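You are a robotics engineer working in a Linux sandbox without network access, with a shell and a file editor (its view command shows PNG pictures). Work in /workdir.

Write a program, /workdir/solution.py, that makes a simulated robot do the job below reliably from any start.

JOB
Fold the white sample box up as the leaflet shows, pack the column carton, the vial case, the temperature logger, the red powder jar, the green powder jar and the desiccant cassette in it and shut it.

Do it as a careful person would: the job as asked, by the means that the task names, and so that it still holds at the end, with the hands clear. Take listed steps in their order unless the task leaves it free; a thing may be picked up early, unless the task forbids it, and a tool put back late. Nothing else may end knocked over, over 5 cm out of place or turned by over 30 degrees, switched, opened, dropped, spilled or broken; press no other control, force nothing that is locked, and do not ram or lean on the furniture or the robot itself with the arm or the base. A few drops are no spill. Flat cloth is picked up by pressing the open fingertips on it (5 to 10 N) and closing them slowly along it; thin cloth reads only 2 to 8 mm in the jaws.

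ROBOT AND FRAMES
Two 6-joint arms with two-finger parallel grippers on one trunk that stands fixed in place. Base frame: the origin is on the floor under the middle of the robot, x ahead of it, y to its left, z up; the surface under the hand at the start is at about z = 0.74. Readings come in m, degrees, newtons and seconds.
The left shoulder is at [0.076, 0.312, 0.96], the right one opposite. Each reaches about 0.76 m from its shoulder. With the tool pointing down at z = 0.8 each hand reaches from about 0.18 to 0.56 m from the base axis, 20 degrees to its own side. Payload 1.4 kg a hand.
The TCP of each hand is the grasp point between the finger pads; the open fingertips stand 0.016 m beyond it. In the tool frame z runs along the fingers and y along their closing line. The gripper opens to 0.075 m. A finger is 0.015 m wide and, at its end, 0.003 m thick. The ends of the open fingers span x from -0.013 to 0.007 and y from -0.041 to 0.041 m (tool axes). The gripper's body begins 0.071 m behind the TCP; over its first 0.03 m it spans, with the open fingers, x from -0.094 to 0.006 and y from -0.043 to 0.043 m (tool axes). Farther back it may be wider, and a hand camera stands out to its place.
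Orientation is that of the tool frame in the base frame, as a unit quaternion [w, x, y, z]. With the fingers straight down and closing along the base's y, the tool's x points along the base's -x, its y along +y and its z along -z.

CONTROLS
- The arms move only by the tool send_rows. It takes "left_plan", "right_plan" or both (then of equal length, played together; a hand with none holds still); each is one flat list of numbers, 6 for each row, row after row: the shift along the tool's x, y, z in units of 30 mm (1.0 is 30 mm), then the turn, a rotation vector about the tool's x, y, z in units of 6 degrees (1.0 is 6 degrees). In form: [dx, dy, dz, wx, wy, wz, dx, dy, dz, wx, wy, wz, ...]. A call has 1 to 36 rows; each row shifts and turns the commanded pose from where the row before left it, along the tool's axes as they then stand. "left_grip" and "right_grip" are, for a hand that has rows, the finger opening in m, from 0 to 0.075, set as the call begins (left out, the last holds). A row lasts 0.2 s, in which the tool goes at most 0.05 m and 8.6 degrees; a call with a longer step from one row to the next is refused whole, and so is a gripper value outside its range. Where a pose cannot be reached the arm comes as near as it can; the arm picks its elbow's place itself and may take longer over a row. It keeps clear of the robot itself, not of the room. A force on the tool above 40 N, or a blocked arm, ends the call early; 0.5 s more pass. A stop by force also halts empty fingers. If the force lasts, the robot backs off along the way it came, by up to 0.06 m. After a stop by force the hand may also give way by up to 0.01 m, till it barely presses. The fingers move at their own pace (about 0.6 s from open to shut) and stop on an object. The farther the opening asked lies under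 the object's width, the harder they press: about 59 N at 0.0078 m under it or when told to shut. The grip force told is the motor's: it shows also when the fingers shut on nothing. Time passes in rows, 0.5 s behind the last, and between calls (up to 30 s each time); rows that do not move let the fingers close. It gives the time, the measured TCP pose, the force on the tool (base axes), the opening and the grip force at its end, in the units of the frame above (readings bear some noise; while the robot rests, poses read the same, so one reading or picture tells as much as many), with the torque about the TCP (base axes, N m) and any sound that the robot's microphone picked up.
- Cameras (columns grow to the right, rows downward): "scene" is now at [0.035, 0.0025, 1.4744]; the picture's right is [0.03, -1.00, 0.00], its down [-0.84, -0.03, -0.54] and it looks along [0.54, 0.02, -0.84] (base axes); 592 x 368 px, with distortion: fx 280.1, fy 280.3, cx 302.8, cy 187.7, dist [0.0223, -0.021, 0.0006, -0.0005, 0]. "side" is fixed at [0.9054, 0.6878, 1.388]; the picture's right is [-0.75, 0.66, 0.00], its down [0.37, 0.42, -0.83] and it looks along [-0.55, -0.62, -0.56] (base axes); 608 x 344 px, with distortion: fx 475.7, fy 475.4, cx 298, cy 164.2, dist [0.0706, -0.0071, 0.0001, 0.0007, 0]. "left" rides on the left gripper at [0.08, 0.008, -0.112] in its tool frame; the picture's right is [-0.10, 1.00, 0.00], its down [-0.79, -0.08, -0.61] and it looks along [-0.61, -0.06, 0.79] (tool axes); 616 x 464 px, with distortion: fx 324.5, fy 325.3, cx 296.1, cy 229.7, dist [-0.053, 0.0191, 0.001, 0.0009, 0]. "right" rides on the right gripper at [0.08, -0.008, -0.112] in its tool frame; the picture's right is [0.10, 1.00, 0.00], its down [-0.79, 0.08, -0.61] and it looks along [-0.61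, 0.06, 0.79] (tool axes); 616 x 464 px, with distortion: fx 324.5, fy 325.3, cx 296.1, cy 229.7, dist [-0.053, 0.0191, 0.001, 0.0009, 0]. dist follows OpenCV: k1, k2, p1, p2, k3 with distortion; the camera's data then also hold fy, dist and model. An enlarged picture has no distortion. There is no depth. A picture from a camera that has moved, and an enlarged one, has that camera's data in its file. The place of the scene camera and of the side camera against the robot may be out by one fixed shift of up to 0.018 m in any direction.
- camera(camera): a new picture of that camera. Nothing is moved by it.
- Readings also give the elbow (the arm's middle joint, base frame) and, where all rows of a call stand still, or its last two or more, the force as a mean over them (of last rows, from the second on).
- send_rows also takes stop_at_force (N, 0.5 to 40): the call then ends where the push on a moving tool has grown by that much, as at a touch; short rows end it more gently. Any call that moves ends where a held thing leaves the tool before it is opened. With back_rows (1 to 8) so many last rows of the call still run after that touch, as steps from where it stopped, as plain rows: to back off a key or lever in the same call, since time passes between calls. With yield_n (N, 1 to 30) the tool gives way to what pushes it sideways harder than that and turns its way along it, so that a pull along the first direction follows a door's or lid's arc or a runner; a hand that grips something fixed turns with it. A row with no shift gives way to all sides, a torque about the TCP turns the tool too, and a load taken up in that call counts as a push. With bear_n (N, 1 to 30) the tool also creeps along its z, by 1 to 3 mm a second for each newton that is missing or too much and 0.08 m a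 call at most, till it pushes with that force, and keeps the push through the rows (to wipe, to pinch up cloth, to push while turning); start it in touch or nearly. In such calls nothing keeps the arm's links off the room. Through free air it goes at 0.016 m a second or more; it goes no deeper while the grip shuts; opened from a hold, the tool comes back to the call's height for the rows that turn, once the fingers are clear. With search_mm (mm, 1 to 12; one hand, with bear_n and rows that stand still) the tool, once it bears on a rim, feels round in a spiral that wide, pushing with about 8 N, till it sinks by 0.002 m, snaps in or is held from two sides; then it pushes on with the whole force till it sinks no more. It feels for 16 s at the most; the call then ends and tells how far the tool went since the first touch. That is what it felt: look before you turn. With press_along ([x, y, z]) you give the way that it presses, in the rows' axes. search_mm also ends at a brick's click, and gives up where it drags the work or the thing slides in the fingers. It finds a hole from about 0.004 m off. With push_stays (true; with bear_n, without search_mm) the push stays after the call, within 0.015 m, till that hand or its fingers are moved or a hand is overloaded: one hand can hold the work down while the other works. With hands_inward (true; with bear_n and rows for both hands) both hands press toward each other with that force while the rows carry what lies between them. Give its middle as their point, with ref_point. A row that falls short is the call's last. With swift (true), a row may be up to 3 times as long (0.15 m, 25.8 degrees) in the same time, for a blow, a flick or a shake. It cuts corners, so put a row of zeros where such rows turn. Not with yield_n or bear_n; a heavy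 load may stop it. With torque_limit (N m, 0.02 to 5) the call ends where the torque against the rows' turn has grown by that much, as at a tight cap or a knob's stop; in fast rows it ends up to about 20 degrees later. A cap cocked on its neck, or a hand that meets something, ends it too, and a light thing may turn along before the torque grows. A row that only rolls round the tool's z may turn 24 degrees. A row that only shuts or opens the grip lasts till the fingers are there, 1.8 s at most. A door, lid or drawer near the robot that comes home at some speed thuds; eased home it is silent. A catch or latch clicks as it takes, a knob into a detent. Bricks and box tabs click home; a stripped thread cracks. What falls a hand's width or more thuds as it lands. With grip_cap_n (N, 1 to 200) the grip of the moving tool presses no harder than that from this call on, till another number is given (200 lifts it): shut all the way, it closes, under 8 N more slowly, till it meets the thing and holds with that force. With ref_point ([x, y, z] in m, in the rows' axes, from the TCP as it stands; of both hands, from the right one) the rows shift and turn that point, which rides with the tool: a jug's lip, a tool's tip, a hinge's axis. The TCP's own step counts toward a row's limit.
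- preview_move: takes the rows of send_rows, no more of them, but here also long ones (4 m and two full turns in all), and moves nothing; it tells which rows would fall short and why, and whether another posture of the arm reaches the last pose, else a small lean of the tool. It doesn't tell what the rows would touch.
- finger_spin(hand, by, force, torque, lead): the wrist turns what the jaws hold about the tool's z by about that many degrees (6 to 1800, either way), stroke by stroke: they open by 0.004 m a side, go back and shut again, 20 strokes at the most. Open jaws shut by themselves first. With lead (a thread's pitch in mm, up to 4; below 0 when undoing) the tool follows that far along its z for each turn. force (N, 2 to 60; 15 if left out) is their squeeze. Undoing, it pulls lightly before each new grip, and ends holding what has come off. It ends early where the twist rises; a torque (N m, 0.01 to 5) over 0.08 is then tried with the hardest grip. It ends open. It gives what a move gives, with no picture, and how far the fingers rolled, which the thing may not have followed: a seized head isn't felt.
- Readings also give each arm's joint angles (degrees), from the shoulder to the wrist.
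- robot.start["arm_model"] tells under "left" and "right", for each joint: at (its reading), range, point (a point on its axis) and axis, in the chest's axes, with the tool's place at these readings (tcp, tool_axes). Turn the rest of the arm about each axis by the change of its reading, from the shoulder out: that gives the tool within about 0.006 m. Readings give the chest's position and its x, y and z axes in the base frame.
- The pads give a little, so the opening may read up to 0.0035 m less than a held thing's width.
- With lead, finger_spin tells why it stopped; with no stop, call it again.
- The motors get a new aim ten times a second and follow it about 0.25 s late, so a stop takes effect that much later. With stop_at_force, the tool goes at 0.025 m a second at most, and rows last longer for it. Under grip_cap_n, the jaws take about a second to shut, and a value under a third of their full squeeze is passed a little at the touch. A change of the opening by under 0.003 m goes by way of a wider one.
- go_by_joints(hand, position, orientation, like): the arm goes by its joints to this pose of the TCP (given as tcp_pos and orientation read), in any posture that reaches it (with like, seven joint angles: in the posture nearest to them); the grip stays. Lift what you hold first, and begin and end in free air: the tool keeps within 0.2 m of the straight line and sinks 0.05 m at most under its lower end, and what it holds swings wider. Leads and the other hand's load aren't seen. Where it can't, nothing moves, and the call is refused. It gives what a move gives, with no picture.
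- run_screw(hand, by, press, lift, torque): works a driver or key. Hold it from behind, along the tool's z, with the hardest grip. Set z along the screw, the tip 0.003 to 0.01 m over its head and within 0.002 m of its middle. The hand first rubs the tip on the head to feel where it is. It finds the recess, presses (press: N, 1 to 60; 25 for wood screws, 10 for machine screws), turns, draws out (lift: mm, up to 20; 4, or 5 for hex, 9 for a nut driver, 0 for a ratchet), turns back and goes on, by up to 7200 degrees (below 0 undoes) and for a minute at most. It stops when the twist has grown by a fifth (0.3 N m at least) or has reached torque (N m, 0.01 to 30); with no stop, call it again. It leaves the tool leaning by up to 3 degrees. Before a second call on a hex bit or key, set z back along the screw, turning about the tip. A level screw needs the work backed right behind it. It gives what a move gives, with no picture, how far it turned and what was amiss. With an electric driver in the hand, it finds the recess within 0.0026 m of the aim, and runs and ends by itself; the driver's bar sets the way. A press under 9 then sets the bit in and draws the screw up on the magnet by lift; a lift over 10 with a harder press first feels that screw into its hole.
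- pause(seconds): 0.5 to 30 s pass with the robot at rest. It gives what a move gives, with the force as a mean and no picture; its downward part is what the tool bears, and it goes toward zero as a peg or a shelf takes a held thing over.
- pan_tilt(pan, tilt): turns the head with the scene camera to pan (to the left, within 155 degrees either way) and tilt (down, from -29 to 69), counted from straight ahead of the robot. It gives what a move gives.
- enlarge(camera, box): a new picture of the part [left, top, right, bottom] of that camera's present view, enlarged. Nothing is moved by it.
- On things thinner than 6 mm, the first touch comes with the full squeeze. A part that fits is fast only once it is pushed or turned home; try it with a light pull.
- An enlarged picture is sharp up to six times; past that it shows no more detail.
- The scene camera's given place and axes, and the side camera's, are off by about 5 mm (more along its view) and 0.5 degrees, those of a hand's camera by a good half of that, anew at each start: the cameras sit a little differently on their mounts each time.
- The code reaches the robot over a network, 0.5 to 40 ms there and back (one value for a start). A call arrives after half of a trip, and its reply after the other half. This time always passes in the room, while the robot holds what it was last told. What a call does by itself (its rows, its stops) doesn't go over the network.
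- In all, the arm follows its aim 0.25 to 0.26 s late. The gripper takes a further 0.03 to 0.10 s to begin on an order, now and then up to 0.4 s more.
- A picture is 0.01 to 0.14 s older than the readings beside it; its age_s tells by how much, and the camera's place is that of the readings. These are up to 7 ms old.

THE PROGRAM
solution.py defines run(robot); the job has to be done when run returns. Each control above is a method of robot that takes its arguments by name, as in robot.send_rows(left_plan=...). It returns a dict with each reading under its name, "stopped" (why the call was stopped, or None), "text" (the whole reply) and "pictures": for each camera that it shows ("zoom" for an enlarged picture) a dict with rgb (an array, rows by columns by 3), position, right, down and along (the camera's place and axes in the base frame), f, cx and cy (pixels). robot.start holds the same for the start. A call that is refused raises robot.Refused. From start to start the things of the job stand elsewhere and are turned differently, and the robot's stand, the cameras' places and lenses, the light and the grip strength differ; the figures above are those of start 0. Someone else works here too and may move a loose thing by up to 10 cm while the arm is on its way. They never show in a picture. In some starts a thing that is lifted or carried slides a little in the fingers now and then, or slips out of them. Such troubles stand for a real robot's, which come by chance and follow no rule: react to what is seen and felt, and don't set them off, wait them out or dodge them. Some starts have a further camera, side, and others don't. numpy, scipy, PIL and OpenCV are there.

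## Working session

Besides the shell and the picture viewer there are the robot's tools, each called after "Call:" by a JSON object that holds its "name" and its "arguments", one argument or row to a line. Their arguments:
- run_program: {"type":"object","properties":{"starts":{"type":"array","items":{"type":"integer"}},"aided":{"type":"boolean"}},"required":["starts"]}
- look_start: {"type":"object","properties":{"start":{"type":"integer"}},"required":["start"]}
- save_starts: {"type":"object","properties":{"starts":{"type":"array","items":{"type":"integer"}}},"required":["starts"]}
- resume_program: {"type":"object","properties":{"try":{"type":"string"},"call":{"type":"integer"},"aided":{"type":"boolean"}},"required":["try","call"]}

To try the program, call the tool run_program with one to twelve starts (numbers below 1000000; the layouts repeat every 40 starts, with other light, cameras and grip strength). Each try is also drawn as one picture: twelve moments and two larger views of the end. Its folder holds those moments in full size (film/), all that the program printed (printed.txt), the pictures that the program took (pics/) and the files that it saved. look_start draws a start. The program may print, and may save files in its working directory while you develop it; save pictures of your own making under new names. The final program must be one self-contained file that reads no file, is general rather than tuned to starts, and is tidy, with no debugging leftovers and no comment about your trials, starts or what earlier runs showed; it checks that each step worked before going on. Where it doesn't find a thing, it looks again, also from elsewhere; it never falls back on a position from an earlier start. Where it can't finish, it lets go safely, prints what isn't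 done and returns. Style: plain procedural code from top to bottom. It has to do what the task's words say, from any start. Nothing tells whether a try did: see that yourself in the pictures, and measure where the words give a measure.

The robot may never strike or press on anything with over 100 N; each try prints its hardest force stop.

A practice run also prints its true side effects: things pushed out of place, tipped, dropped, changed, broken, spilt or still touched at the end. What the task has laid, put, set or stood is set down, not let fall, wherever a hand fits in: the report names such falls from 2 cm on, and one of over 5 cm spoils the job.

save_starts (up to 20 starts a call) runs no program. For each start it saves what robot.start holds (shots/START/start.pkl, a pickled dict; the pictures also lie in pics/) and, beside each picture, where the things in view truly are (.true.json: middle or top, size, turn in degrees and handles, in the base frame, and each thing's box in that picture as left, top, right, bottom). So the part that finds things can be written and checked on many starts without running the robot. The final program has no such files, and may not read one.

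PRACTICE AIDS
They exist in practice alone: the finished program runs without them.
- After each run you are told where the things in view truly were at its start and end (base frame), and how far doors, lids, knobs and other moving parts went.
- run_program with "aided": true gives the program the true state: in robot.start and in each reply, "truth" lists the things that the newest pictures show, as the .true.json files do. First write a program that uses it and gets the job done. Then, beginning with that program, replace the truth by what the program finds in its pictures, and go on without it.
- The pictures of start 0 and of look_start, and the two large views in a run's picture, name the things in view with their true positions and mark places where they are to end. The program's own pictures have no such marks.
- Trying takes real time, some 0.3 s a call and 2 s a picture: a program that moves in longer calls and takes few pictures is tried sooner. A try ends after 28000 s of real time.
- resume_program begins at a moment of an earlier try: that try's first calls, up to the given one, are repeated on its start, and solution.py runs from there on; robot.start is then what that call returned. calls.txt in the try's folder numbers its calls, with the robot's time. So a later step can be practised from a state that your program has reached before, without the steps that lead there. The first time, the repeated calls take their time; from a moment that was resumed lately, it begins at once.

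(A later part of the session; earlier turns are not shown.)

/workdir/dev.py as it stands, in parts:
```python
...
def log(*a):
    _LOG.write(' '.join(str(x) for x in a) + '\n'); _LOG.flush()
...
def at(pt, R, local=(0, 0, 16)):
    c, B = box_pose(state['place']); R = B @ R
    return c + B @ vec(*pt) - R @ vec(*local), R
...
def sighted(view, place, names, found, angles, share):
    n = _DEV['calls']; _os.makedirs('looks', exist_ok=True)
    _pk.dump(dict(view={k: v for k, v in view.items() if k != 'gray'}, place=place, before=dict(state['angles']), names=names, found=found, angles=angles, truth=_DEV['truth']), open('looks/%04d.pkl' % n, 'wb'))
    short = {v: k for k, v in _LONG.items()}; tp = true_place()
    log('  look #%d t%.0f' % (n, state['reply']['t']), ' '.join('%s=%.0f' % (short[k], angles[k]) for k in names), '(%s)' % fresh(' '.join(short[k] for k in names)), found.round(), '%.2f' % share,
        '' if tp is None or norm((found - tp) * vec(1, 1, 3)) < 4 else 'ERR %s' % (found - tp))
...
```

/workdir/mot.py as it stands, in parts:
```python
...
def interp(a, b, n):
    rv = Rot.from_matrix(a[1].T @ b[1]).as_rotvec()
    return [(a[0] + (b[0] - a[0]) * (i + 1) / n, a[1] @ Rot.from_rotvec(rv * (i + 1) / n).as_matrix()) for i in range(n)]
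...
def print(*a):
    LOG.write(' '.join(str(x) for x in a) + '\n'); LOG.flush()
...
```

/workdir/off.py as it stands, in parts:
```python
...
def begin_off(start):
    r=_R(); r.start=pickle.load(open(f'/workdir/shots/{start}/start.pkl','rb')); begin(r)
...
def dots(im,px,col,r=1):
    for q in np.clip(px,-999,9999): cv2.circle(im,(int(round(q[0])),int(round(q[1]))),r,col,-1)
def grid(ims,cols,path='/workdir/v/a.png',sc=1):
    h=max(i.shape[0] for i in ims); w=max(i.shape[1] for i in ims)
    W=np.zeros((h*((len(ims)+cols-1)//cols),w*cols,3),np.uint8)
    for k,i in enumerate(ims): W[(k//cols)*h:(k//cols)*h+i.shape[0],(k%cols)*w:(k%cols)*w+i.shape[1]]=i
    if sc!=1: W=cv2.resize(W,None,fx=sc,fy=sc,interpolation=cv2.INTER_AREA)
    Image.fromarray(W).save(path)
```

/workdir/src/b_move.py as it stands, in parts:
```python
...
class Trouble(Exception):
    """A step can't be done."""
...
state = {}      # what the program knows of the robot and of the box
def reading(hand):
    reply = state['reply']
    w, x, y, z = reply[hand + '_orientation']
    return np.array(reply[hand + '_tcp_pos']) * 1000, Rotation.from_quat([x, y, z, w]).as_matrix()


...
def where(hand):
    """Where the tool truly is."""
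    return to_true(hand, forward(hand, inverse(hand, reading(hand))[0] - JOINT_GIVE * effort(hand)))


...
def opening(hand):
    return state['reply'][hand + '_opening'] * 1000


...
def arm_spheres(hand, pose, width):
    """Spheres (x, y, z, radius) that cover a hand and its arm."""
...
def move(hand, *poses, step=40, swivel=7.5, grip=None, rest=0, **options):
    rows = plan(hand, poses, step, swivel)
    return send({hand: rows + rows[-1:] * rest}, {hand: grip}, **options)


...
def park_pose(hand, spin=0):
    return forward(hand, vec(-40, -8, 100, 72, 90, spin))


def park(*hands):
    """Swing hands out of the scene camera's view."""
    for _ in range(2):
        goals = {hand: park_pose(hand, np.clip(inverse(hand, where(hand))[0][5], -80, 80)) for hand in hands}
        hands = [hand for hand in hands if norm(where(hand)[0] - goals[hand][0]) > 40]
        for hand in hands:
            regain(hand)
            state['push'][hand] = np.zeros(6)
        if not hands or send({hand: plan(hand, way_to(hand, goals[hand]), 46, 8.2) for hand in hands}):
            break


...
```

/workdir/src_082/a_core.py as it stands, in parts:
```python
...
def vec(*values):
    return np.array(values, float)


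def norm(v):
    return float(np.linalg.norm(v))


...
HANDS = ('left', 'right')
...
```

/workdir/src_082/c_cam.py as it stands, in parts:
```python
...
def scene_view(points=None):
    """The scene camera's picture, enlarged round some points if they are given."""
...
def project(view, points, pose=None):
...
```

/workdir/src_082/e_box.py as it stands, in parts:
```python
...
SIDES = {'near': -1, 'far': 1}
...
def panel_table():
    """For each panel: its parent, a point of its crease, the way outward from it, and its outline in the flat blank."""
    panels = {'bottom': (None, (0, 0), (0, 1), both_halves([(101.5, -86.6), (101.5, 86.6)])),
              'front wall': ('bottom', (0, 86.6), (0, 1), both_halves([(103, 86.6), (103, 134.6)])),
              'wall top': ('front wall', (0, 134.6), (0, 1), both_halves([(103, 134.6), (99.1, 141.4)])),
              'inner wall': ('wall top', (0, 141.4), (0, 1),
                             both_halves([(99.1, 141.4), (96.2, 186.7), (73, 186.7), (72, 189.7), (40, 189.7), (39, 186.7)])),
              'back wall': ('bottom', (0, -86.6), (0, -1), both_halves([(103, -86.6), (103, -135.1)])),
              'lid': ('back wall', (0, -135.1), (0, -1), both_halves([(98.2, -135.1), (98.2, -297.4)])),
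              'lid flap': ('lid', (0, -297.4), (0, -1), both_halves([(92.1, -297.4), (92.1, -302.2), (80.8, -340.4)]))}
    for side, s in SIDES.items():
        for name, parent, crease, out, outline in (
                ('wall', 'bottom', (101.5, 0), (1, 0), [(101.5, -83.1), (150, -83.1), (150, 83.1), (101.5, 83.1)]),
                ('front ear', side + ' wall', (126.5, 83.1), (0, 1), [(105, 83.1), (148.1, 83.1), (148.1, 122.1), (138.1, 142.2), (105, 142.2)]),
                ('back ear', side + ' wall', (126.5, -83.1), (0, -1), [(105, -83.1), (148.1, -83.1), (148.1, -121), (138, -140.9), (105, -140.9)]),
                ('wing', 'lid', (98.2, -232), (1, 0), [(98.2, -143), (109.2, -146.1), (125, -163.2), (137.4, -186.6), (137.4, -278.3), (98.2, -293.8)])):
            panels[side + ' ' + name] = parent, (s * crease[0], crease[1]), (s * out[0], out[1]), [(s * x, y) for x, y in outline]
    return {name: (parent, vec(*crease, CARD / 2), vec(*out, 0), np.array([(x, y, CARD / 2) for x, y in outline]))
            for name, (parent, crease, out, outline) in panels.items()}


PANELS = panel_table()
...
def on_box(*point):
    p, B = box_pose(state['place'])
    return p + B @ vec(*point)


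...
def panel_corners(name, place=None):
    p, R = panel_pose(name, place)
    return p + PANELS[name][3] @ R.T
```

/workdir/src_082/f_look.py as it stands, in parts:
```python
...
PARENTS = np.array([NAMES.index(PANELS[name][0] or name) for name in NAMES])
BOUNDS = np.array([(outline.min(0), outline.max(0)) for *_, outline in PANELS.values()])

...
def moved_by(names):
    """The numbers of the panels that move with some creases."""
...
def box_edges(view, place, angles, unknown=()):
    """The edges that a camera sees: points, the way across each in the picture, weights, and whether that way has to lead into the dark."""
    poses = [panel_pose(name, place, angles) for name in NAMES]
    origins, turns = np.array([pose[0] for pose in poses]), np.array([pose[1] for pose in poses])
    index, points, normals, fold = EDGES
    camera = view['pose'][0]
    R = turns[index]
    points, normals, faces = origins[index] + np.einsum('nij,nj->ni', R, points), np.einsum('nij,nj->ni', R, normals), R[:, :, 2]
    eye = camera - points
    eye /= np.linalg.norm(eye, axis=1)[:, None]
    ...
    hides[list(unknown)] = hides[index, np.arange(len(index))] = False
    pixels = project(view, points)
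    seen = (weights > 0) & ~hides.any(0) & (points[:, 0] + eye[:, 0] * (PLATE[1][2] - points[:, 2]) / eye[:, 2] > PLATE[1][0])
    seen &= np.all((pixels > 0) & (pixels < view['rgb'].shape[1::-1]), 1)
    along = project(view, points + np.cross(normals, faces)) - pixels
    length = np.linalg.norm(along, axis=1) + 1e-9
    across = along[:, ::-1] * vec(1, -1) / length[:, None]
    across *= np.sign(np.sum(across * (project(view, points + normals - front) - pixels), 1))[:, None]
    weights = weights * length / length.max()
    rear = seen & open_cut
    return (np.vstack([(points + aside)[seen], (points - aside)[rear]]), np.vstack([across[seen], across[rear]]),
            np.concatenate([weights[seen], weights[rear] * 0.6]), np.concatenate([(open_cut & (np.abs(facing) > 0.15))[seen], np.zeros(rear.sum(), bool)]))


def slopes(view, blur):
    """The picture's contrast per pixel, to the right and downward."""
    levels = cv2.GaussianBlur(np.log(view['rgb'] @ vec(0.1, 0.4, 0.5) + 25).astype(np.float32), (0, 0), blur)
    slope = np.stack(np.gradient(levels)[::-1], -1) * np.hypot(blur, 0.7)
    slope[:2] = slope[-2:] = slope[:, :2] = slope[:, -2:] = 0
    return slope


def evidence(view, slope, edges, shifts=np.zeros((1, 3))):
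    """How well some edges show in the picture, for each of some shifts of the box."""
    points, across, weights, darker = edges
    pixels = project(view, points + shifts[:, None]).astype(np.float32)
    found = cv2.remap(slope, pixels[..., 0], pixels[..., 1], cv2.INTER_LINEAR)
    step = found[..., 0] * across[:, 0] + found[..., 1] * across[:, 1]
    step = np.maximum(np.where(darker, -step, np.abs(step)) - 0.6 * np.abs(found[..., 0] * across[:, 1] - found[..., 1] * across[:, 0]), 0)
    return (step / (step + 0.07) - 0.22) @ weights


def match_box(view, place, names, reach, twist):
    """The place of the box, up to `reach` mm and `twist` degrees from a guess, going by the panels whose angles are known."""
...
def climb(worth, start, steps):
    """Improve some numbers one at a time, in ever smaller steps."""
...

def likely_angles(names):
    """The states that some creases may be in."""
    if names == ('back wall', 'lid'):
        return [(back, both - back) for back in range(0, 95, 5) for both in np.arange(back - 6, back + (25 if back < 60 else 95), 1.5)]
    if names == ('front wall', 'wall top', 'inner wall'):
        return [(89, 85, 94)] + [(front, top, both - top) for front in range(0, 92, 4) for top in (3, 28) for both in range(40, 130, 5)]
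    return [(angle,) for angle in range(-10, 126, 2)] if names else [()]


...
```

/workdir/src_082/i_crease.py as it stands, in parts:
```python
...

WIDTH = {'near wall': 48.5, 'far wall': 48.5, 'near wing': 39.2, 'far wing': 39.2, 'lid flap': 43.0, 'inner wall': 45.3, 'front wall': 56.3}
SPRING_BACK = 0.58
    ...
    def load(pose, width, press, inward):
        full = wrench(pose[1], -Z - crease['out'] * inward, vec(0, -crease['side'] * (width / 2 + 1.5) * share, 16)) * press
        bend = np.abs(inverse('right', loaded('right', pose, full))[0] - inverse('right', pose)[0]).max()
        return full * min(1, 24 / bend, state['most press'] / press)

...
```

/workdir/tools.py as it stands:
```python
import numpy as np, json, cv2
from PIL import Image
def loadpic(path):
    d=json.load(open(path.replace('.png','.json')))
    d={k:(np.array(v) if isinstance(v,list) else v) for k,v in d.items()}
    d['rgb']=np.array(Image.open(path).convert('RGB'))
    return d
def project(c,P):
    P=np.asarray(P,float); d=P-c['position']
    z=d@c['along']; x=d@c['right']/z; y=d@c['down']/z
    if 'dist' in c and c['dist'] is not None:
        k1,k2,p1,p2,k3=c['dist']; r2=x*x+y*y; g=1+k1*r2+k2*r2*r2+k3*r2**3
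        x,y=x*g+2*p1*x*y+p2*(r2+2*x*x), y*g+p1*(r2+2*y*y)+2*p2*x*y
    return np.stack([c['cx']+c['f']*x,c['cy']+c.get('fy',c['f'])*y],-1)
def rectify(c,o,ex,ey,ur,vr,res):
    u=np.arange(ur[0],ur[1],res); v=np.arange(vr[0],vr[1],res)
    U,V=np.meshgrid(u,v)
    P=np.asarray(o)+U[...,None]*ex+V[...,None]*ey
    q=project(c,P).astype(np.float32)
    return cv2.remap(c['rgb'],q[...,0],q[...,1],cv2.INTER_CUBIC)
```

View /workdir/v/a.png

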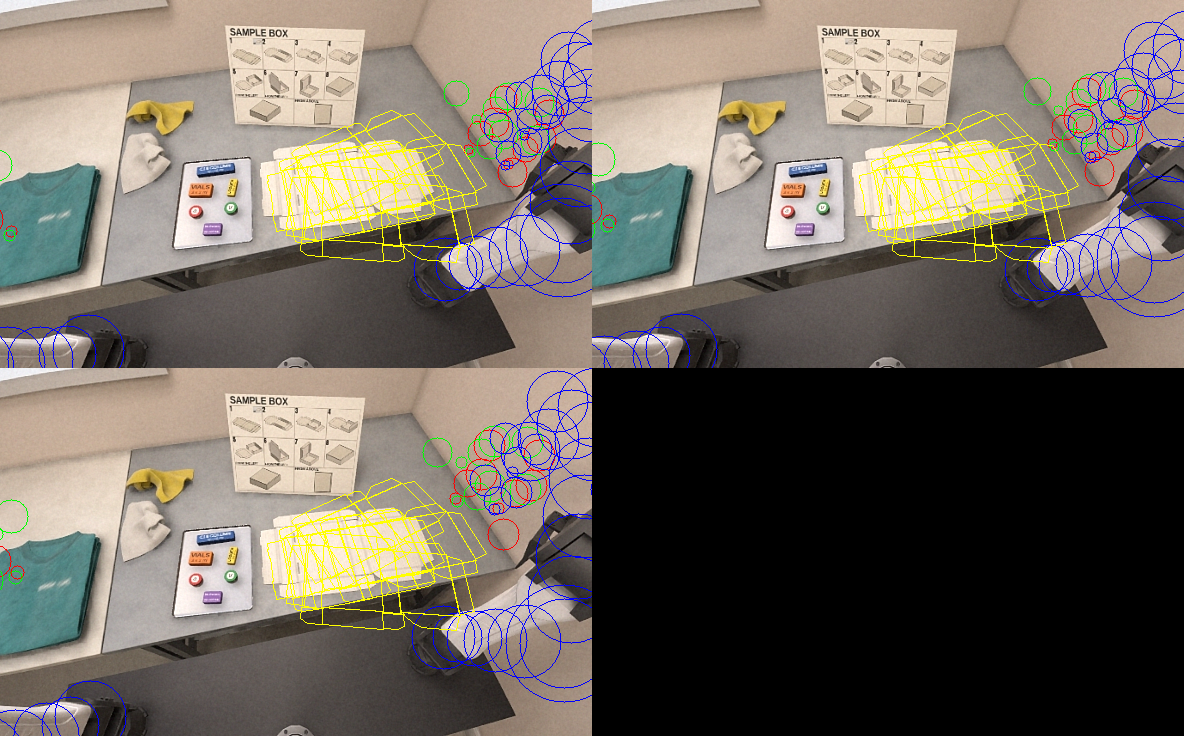

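```bash
cd /workdir; python3 - <<'E'
p='/workdir/src/b_move.py'; s=open(p).read()
s=s.replace("vec(-40, -8, 100, 72, 90, spin)","vec(-28, -20, 97, 68, 90, spin)").replace("[0][5], -80, 80))","[0][5], -55, 80))")
open(p,'w').write(s)
p='/workdir/src/f_look.py'; s=open(p).read()
s=s.replace('''    slope[:2] = slope[-2:] = slope[:, :2] = slope[:, -2:] = 0
    return slope
''','''    slope[:2] = slope[-2:] = slope[:, :2] = slope[:, -2:] = 0
    clear = np.ones(levels.shape, np.uint8)
    for *middle, radius in np.vstack([arm_spheres(hand, where(hand), opening(hand)) for hand in HANDS]):
        depth = max((middle - view['pose'][0]) @ view['pose'][1][:, 2], 100)
        cv2.circle(clear, project(view, middle).astype(int).tolist(), int((radius + 6) * view['f'][0] / depth), 0, -1)
    return slope * clear[..., None]
''')
a=s.index('def likely_angles')
s=s[:a]+'''HEM = 'front wall', 'wall top', 'inner wall'
LID = 'back wall', 'lid'


def likely_angles(names):
    """The states that some creases may be in."""
    if names == HEM:
        return [(89, 85, 94)] + [(front, top, both - top) for front in range(0, 92, 4) for top in (3, 28) for both in range(40, 130, 5)]
    if names[:2] == LID:
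        states = [(back, both - back) for back in range(0, 95, 5) for both in np.arange(back - 6, back + (25 if back < 60 else 95), 1.5)]
        flap = state['angles']['lid flap']
        return [(back, lid, 90 if back + lid > 168 else min(flap, 80))[:len(names)] for back, lid in states]
    if len(names) == 3:
        return [(wall, ear, ear) for wall in range(-4, 103, 2) for ear in ((0, -10, -20, -30, -42) if wall > 72 else (0,))]
    return [(angle,) for angle in range(-46 if 'ear' in names[0] else -10, 112, 2)]


def fit_box(view, place, names):
    """The box's place and the named creases' angles that fit a picture best, and the share of the edges that were found."""
    walls = [side + ' wall' for side in SIDES if side + ' wall' not in names and state['angles'][side + ' wall'] > 60]

    def angles(numbers):
        return {**state['angles'], **dict(zip(list(names) + walls, numbers[3:]))}

    def worth(numbers, slope, unknown=()):
        return evidence(view, slope, box_edges(view, numbers[:3], angles(numbers), unknown))[0]

    sharp, soft = slopes(view, 0.8), slopes(view, 1.5)
    place, _ = climb(lambda numbers: worth(numbers, sharp, moved_by(names)), place, (2, 2, 0.6))
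    options = sorted(likely_angles(names), key=lambda option: -worth(vec(*place, *option), soft)) if names else [()]
    starts = []
    for option in options[:40]:
        if len(starts) < 3 and all(norm(np.subtract(option, other)) > 7 for other in starts):
            starts.append(option)
    fits = [climb(lambda numbers: worth(numbers, sharp), vec(*place, *option), (1, 1, 0.3) + (2,) * len(names)) for option in starts]
    numbers = vec(*max(fits, key=lambda fit: fit[1])[0], *(state['angles'][wall] for wall in walls))
    numbers, value = climb(lambda numbers: worth(numbers, sharp), numbers, (1, 1, 0.3) + (1,) * len(names) + (3,) * len(walls))
    return numbers[:3], angles(numbers), value / box_edges(view, numbers[:3], angles(numbers))[2].sum()


def box_view(place, reach, names=()):
    """An enlarged picture of the box and of `reach` mm round it."""
    corners = np.vstack([panel_corners(name, place) for name in PANELS])
    if 'lid' in names:
        corners = np.vstack([corners] + [on_box(x, y, z) for x in (-100, 100) for y, z in ((-260, 170), (-90, 215), (90, 60))])
    return scene_view(np.vstack([corners + vec(x, y, 15) for x in (-reach, reach) for y in (-reach, reach)]))


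def look(*names, expected=None):
    """Clear the view and measure the box's place and the angles of the named creases."""
    park(*HANDS)
    place = state['place'] if expected is None else expected
    fits = []
    for reach, twist in ((32, 6), (140, 36)):
        view = box_view(place, reach, names)
        fits.append(fit_box(view, match_box(view, place, names, reach, twist), names))
        sighted(view, place, names, *fits[-1])
        if fits[0][2] > 0.8 * state['share']:
            break
    found, angles, share = max(fits, key=lambda fit: fit[2])
    if share < 0.12:
        raise Trouble('the box was lost from view')
    if norm((found - fits[0][0]) * vec(1, 1, 3)) > 6:
        state.update(place=found, share=0)
        return look(*names)
    found, angles, share = fits[0]
    state.update(place=found, angles=angles, share=share)


def glance(*names):
    """Measure the box's place past the hands, leaving out the panels that the named creases move."""
    view = box_view(state['place'], 20)
    sharp = slopes(view, 0.8)
    rough = match_box(view, state['place'], names, 20, 4.5)
    state['place'], value = climb(lambda place: evidence(view, sharp, box_edges(view, place, state['angles'], moved_by(names)))[0], rough, (2, 2, 0.6))
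    sighted(view, rough, (), state['place'], state['angles'], value / 100)
'''
open(p,'w').write(s)
E
cat > t10.py <<'E'
from off import *
import sys,time
begin_off(17)
for h in HANDS:
    p,R=park_pose(h); q=Rotation.from_matrix(R).as_quat(); state['reply'][h+'_tcp_pos']=p/1000; state['reply'][h+'_orientation']=np.roll(q,1); state['command'][h]=p,R
for st in sys.argv[1:]:
    out=[]; A=dict.fromkeys(PANELS,0.); t=time.time()
    for f in sorted(glob.glob(f'runs/082_start{st}/looks/0*.pkl')):
        L=pickle.load(open(f,'rb')); names=L['names']
        if not names: continue
        if names[0] in ('inner wall','front wall'): break
        state['angles']=A; state['place']=L['place']
        if names[0].endswith('wall'): sd=names[0].split()[0]; names=(names[0],sd+' front ear',sd+' back ear')
        if names[0].endswith('wall') and L['angles'][names[0]]<55: A[names[0]]=L['angles'][names[0]]; continue
        pl,A,sh=fit_box(L['view'],L['found'],names)
        T={x['name'][17:]:x['now'] for x in L['truth'] if 'now' in x}
        tn=lambda n:n.replace('near','right').replace('far','left').replace(' wall',' side')
        out.append('%s%s %.2f'%(names[0][0]+names[0].split()[1][0],'/'.join('%.0f'%A[n]+('(%.0f)'%T[tn(n)] if tn(n) in T else '') for n in names)+('' if len(names)>1 else ' w%.0f,%.0f'%(A['near wall'],A['far wall'])),sh))
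    print(st,' | '.join(out),round(time.time()-t))
E
python3 t10.py 0 11 2 & python3 t10.py 17 4 7; wait
```

```text
17 nw73/-0/0(0) 0.46 | nw80/-0/-0(0) 0.46 | nw82/0/1(1) 0.47 | nw82/-3/-3(-3) 0.46 | fw60/-2/-1 0.42 | fw63/-0/-2 0.42 | fw79/-1/-0 0.42 | fw84/-5/-5 0.44 | nf86 w83,84 0.43 | nb84(86) w83,85 0.42 | fb85 w83,85 0.42 | ff85 w82,86 0.42 19
4 nw62(63)/0/0(0) 0.44 | nw76(78)/-1/0(-0) 0.47 | nw79(80)/-1/-0(-0) 0.46 | nw80(81)/-1/-1(-1) 0.46 | fw68/0/5 0.41 | fw79/-2/2 0.44 | fw86/-9/-9 0.45 | nf86 w80,86 0.45 | nb85(87) w80,86 0.43 | fb86(86) w77,85 0.43 | ff86 w77,85 0.43 17
7 nw60/-0/0(0) 0.44 | nw68/0/0(0) 0.50 | nw77/-1/-0(-0) 0.49 | nw79/-1/-1(-1) 0.47 | nw79/-2/-2(-1) 0.47 | fw72/-2/-1 0.41 | fw80/-0/3 0.42 | fw82/0/0 0.42 | fw82/-1/0 0.43 | nf86 w79,83 0.42 | nb84(86) w79,83 0.41 | fb85 w79,83 0.42 | ff86 w79,84 0.42 21
0 nw70(69)/-0/0(0) 0.46 | nw66(81)/0/1(0) 0.45 | nw80(81)/-1/-0(-0) 0.46 | nw82(84)/-3/-2(-2) 0.45 | nw82(84)/-4/-4(-4) 0.43 | nw82/-5/-4(-4) 0.43 | fw71/0/2 0.39 | fw83/-1/-1 0.41 | fw86/-11/-10 0.42 | nf86(85) w83,87 0.43 | nb85(86) w83,87 0.41 | fb85 w80,86 0.40 | ff86 w80,86 0.40 | fb85 w80,80 0.40 | fb85 w80,80 0.38 23
11 nw70/-4/-4(0) 0.42 | nw74/0/0(1) 0.43 | nw74/-2/-3(-4) 0.41 | nw76/-10/-9(-12) 0.37 | nw91/-31/-28(-30) 0.39 | nw95/-44/-41(-43) 0.36 | fw70/1/2 0.31 | fw81/0/0 0.34 | fw86/-6/-6 0.35 | nf28 w94,93 -0.08 | nf96 w81,88 0.28 | nf77 w82,86 0.36 | nb-30(-32) w79,85 0.38 | fb85 w79,86 0.37 | ff87 w90,86 0.34 | nb80(82) w84,86 0.36 | fb88 w84,85 0.36 | nb87(88) w84,85 0.36 | fb87 w84,76 0.36 28
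2 nw76/-0/-0(0) 0.45 | nw81/0/-0(1) 0.39 | nw83/-4/-4(-4) 0.40 | nw84/-6/-5(-5) 0.40 | fw69/-0/1 0.33 | fw82/-0/-0 0.33 | fw82/1/4 0.34 | fw82/3/4 0.34 | nf90 w82,83 0.36 | nb85(87) w84,83 0.36 | fb86 w84,84 0.36 | ff86 w84,84 0.38 19
```

```bash
cd /workdir; cat > t11.py <<'E'
from off import *
begin_off(17)
for h in HANDS:
    p,R=park_pose(h); q=Rotation.from_matrix(R).as_quat(); state['reply'][h+'_tcp_pos']=p/1000; state['reply'][h+'_orientation']=np.roll(q,1); state['command'][h]=p,R
def draw(view,place,A,box,sc=4):
    P,ac,w,dk=box_edges(view,place,A); px=project(view,P); x0,y0,x1,y1=box
    im=cv2.resize(view['rgb'][y0:y1,x0:x1],None,fx=sc,fy=sc,interpolation=cv2.INTER_CUBIC)
    for q,d,ww in zip((px-(x0,y0)+0.5)*sc-0.5,dk,w): dots(im,[q],(255,0,0) if d else (0,0,255),1)
    return im
if __name__=='__main__':
  ims=[]
  for f,true in (('082_start0/looks/%s',81),('082_start11/looks/0103.pkl',84)):
    if '%s' in f: f=[x for x in sorted(glob.glob('runs/082_start0/looks/0*')) if round(pickle.load(open(x,'rb'))['angles']['near wall'])==66][0][5:]
    L=pickle.load(open('runs/'+f,'rb')); v=L['view']; state['place']=L['found']; state['angles']=A=dict(L['angles'])
    px=project(v,panel_corners('near front ear')).mean(0).astype(int); box=(max(px[0]-50,0),px[1]-30,px[0]+110,px[1]+40)
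    ims.append(cv2.resize(v['rgb'][box[1]:box[3],box[0]:box[2]],None,fx=4,fy=4,interpolation=cv2.INTER_CUBIC))
    ims.append(draw(v,L['found'],A,box)); ims.append(draw(v,L['found'],{**A,'near wall':true},box))
    sh=slopes(v,0.8); print([(a,round(evidence(v,sh,box_edges(v,L['found'],{**A,'near wall':a}))[0])) for a in range(60,92,2)])
  grid([ims[i] for i in (0,3,1,4,2,5)],2)
E
python3 t11.py
```

```text
[(60, 152), (62, 179), (64, 181), (66, 204), (68, 185), (70, 177), (72, 170), (74, 162), (76, 173), (78, 176), (80, 208), (82, 177), (84, 160), (86, 160), (88, 159), (90, 158)]
[(60, 113), (62, 116), (64, 116), (66, 136), (68, 133), (70, 143), (72, 138), (74, 142), (76, 156), (78, 143), (80, 141), (82, 139), (84, 154), (86, 140), (88, 125), (90, 122)]
```

View /workdir/v/a.png

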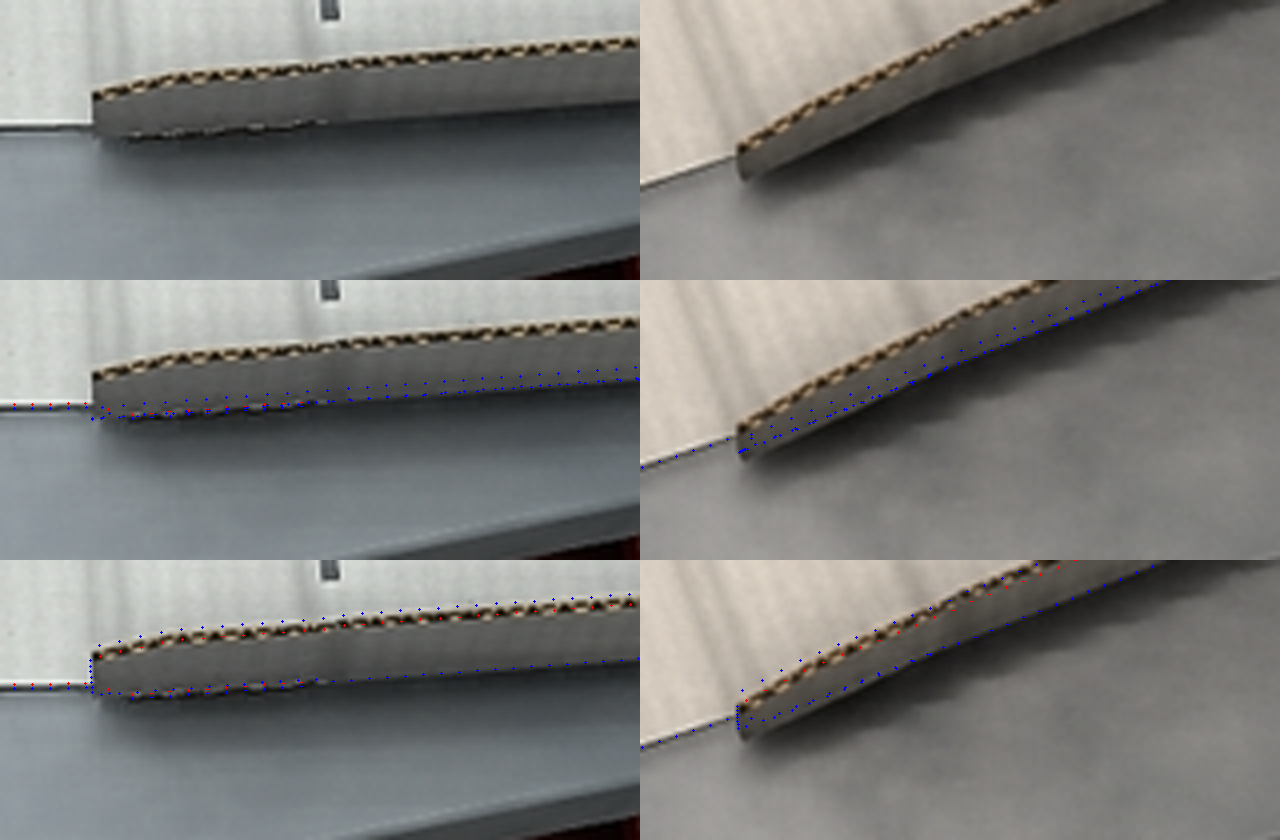

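```bash
cd /workdir; python3 - <<'E'
p='/workdir/src/f_look.py'; s=open(p).read()
s=s.replace('''    """The edges that a camera sees: points, the way across each in the picture, weights, and whether that way has to lead into the dark."""''','''    """The edges that a camera sees: points, the way across each in the picture, weights, and how each shows."""''')
s=s.replace('''    weights = weights * length / length.max()
    rear = seen & open_cut
    return (np.vstack([(points + aside)[seen], (points - aside)[rear]]), np.vstack([across[seen], across[rear]]),
            np.concatenate([weights[seen], weights[rear] * 0.6]), np.concatenate([(open_cut & (np.abs(facing) > 0.15))[seen], np.zeros(rear.sum(), bool)]))
''','''    weights = weights * length / length.max()
    cut, apart = seen & open_cut, np.interp(np.abs(facing), (0.03, 0.12), (0.5, 1))
    groups = ((seen, points + aside, weights * apart, np.where(open_cut & (np.abs(facing) > 0.15), DARKER, STEP)),
              (cut, points - aside, weights * apart * 0.6, np.full(len(cut), STEP)), (cut, points, weights, np.full(len(cut), FLUTES)))
    return [np.concatenate(column) for column in zip(*[(at[use], across[use], weight[use], kind[use]) for use, at, weight, kind in groups])]
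''')
s=s.replace('''BOUNDS = np.array(''','''STEP, DARKER, FLUTES = range(3)     # an edge shows as a step either way, as a step into the dark, or as the brown line of the cut board
BOUNDS = np.array(''')
s=s.replace('''    """The picture's contrast per pixel, to the right and downward."""''','''    """The picture's contrast per pixel, to the right and downward, and its thin brown lines."""''')
s=s.replace('''    slope = np.stack(np.gradient(levels)[::-1], -1) * np.hypot(blur, 0.7)
''','''    blue = cv2.GaussianBlur(np.log(view['rgb'][..., 2] + np.float32(12)), (0, 0), 0.7)
    lines = cv2.GaussianBlur(cv2.morphologyEx(blue, cv2.MORPH_BLACKHAT, np.ones((7, 7))), (0, 0), blur)
    slope = np.stack([*np.gradient(levels)[::-1], np.maximum(lines - 0.03, 0) * 0.4], -1) * np.float32(np.hypot(blur, 0.7))
''')
s=s.replace('''    points, across, weights, darker = edges''','''    points, across, weights, kind = edges''')
s=s.replace('''    step = np.maximum(np.where(darker, -step, np.abs(step)) - 0.6 * np.abs(found[..., 0] * across[:, 1] - found[..., 1] * across[:, 0]), 0)
''','''    step = np.where(kind == DARKER, -step, np.abs(step)) - 0.6 * np.abs(found[..., 0] * across[:, 1] - found[..., 1] * across[:, 0])
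    step = np.where(kind == FLUTES, found[..., 2], np.maximum(step, 0))
''')
open(p,'w').write(s)
E
python3 t11.py; python3 t10.py 0 11 2 & python3 t10.py 17 4 7; wait
```

```text
[(60, 181), (62, 201), (64, 194), (66, 187), (68, 180), (70, 179), (72, 176), (74, 168), (76, 182), (78, 207), (80, 250), (82, 201), (84, 167), (86, 166), (88, 165), (90, 164)]
[(60, 113), (62, 117), (64, 122), (66, 157), (68, 162), (70, 169), (72, 153), (74, 137), (76, 141), (78, 139), (80, 143), (82, 152), (84, 179), (86, 156), (88, 125), (90, 121)]
17 nw72/0/-0(0) 0.45 | nw81/0/0(0) 0.47 | nw82/0/1(1) 0.48 | nw83/-3/-2(-3) 0.47 | fw58/-2/-1 0.41 | fw62/-0/2 0.40 | fw79/-0/-0 0.43 | fw84/-5/-4 0.44 | nf85 w84,84 0.44 | nb84(86) w84,84 0.43 | fb85 w84,85 0.43 | ff84 w84,85 0.43 19
4 nw62(63)/-0/0(0) 0.45 | nw76(78)/-1/0(-0) 0.46 | nw79(80)/-1/-1(-0) 0.46 | nw80(81)/-1/-1(-1) 0.46 | fw68/0/4 0.40 | fw78/-2/0 0.43 | fw86/-9/-9 0.44 | nf85 w80,86 0.45 | nb85(87) w80,86 0.45 | fb86(86) w77,86 0.42 | ff86 w78,84 0.43 18
7 nw60/-0/0(0) 0.45 | nw64/-4/0(0) 0.45 | nw77/-0/0(-0) 0.49 | nw79/-1/-1(-1) 0.47 | nw79/-2/-2(-1) 0.47 | fw71/-2/-3 0.41 | fw80/-0/-1 0.42 | fw82/0/0 0.43 | fw82/-1/-1 0.44 | nf86 w80,82 0.44 | nb84(86) w80,82 0.42 | fb86 w80,82 0.43 | ff86 w80,82 0.43 21
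0 nw68(69)/-1/0(0) 0.41 | nw80(81)/-1/-0(0) 0.42 | nw80(81)/-1/-0(-0) 0.42 | nw82(84)/-2/-2(-2) 0.41 | nw82(84)/-5/-4(-4) 0.40 | nw82/-5/-4(-4) 0.40 | fw68/0/2 0.34 | fw82/-3/-2 0.38 | fw86/-11/-10 0.39 | nf86(85) w83,86 0.42 | nb85(86) w83,86 0.41 | fb84 w80,86 0.38 | ff86 w80,86 0.37 | fb85 w80,80 0.38 | fb85 w80,80 0.38 24
11 nw68/-4/1(0) 0.38 | nw82/0/1(1) 0.41 | nw84/-4/-4(-4) 0.40 | nw88/-12/-12(-12) 0.39 | nw91/-30/-28(-30) 0.38 | nw94/-44/-42(-43) 0.34 | fw68/0/-1 0.31 | fw81/0/0 0.34 | fw86/-6/-6 0.35 | nf30 w94,93 -0.08 | nf77 w82,86 0.25 | nf77 w82,86 0.36 | nb-31(-32) w79,85 0.37 | fb85 w79,86 0.36 | ff87 w90,86 0.34 | nb80(82) w84,86 0.37 | fb88 w84,85 0.36 | nb87(88) w84,85 0.36 | fb87 w84,76 0.36 29
2 nw76/0/-0(0) 0.40 | nw82/0/1(1) 0.40 | nw84/-4/-4(-4) 0.40 | nw84/-6/-5(-5) 0.41 | fw69/-2/1 0.32 | fw80/-0/-0 0.36 | fw82/0/1 0.36 | fw82/2/1 0.35 | nf86 w84,82 0.35 | nb85(87) w84,84 0.38 | fb86 w84,84 0.38 | ff86 w84,84 0.39 19
```

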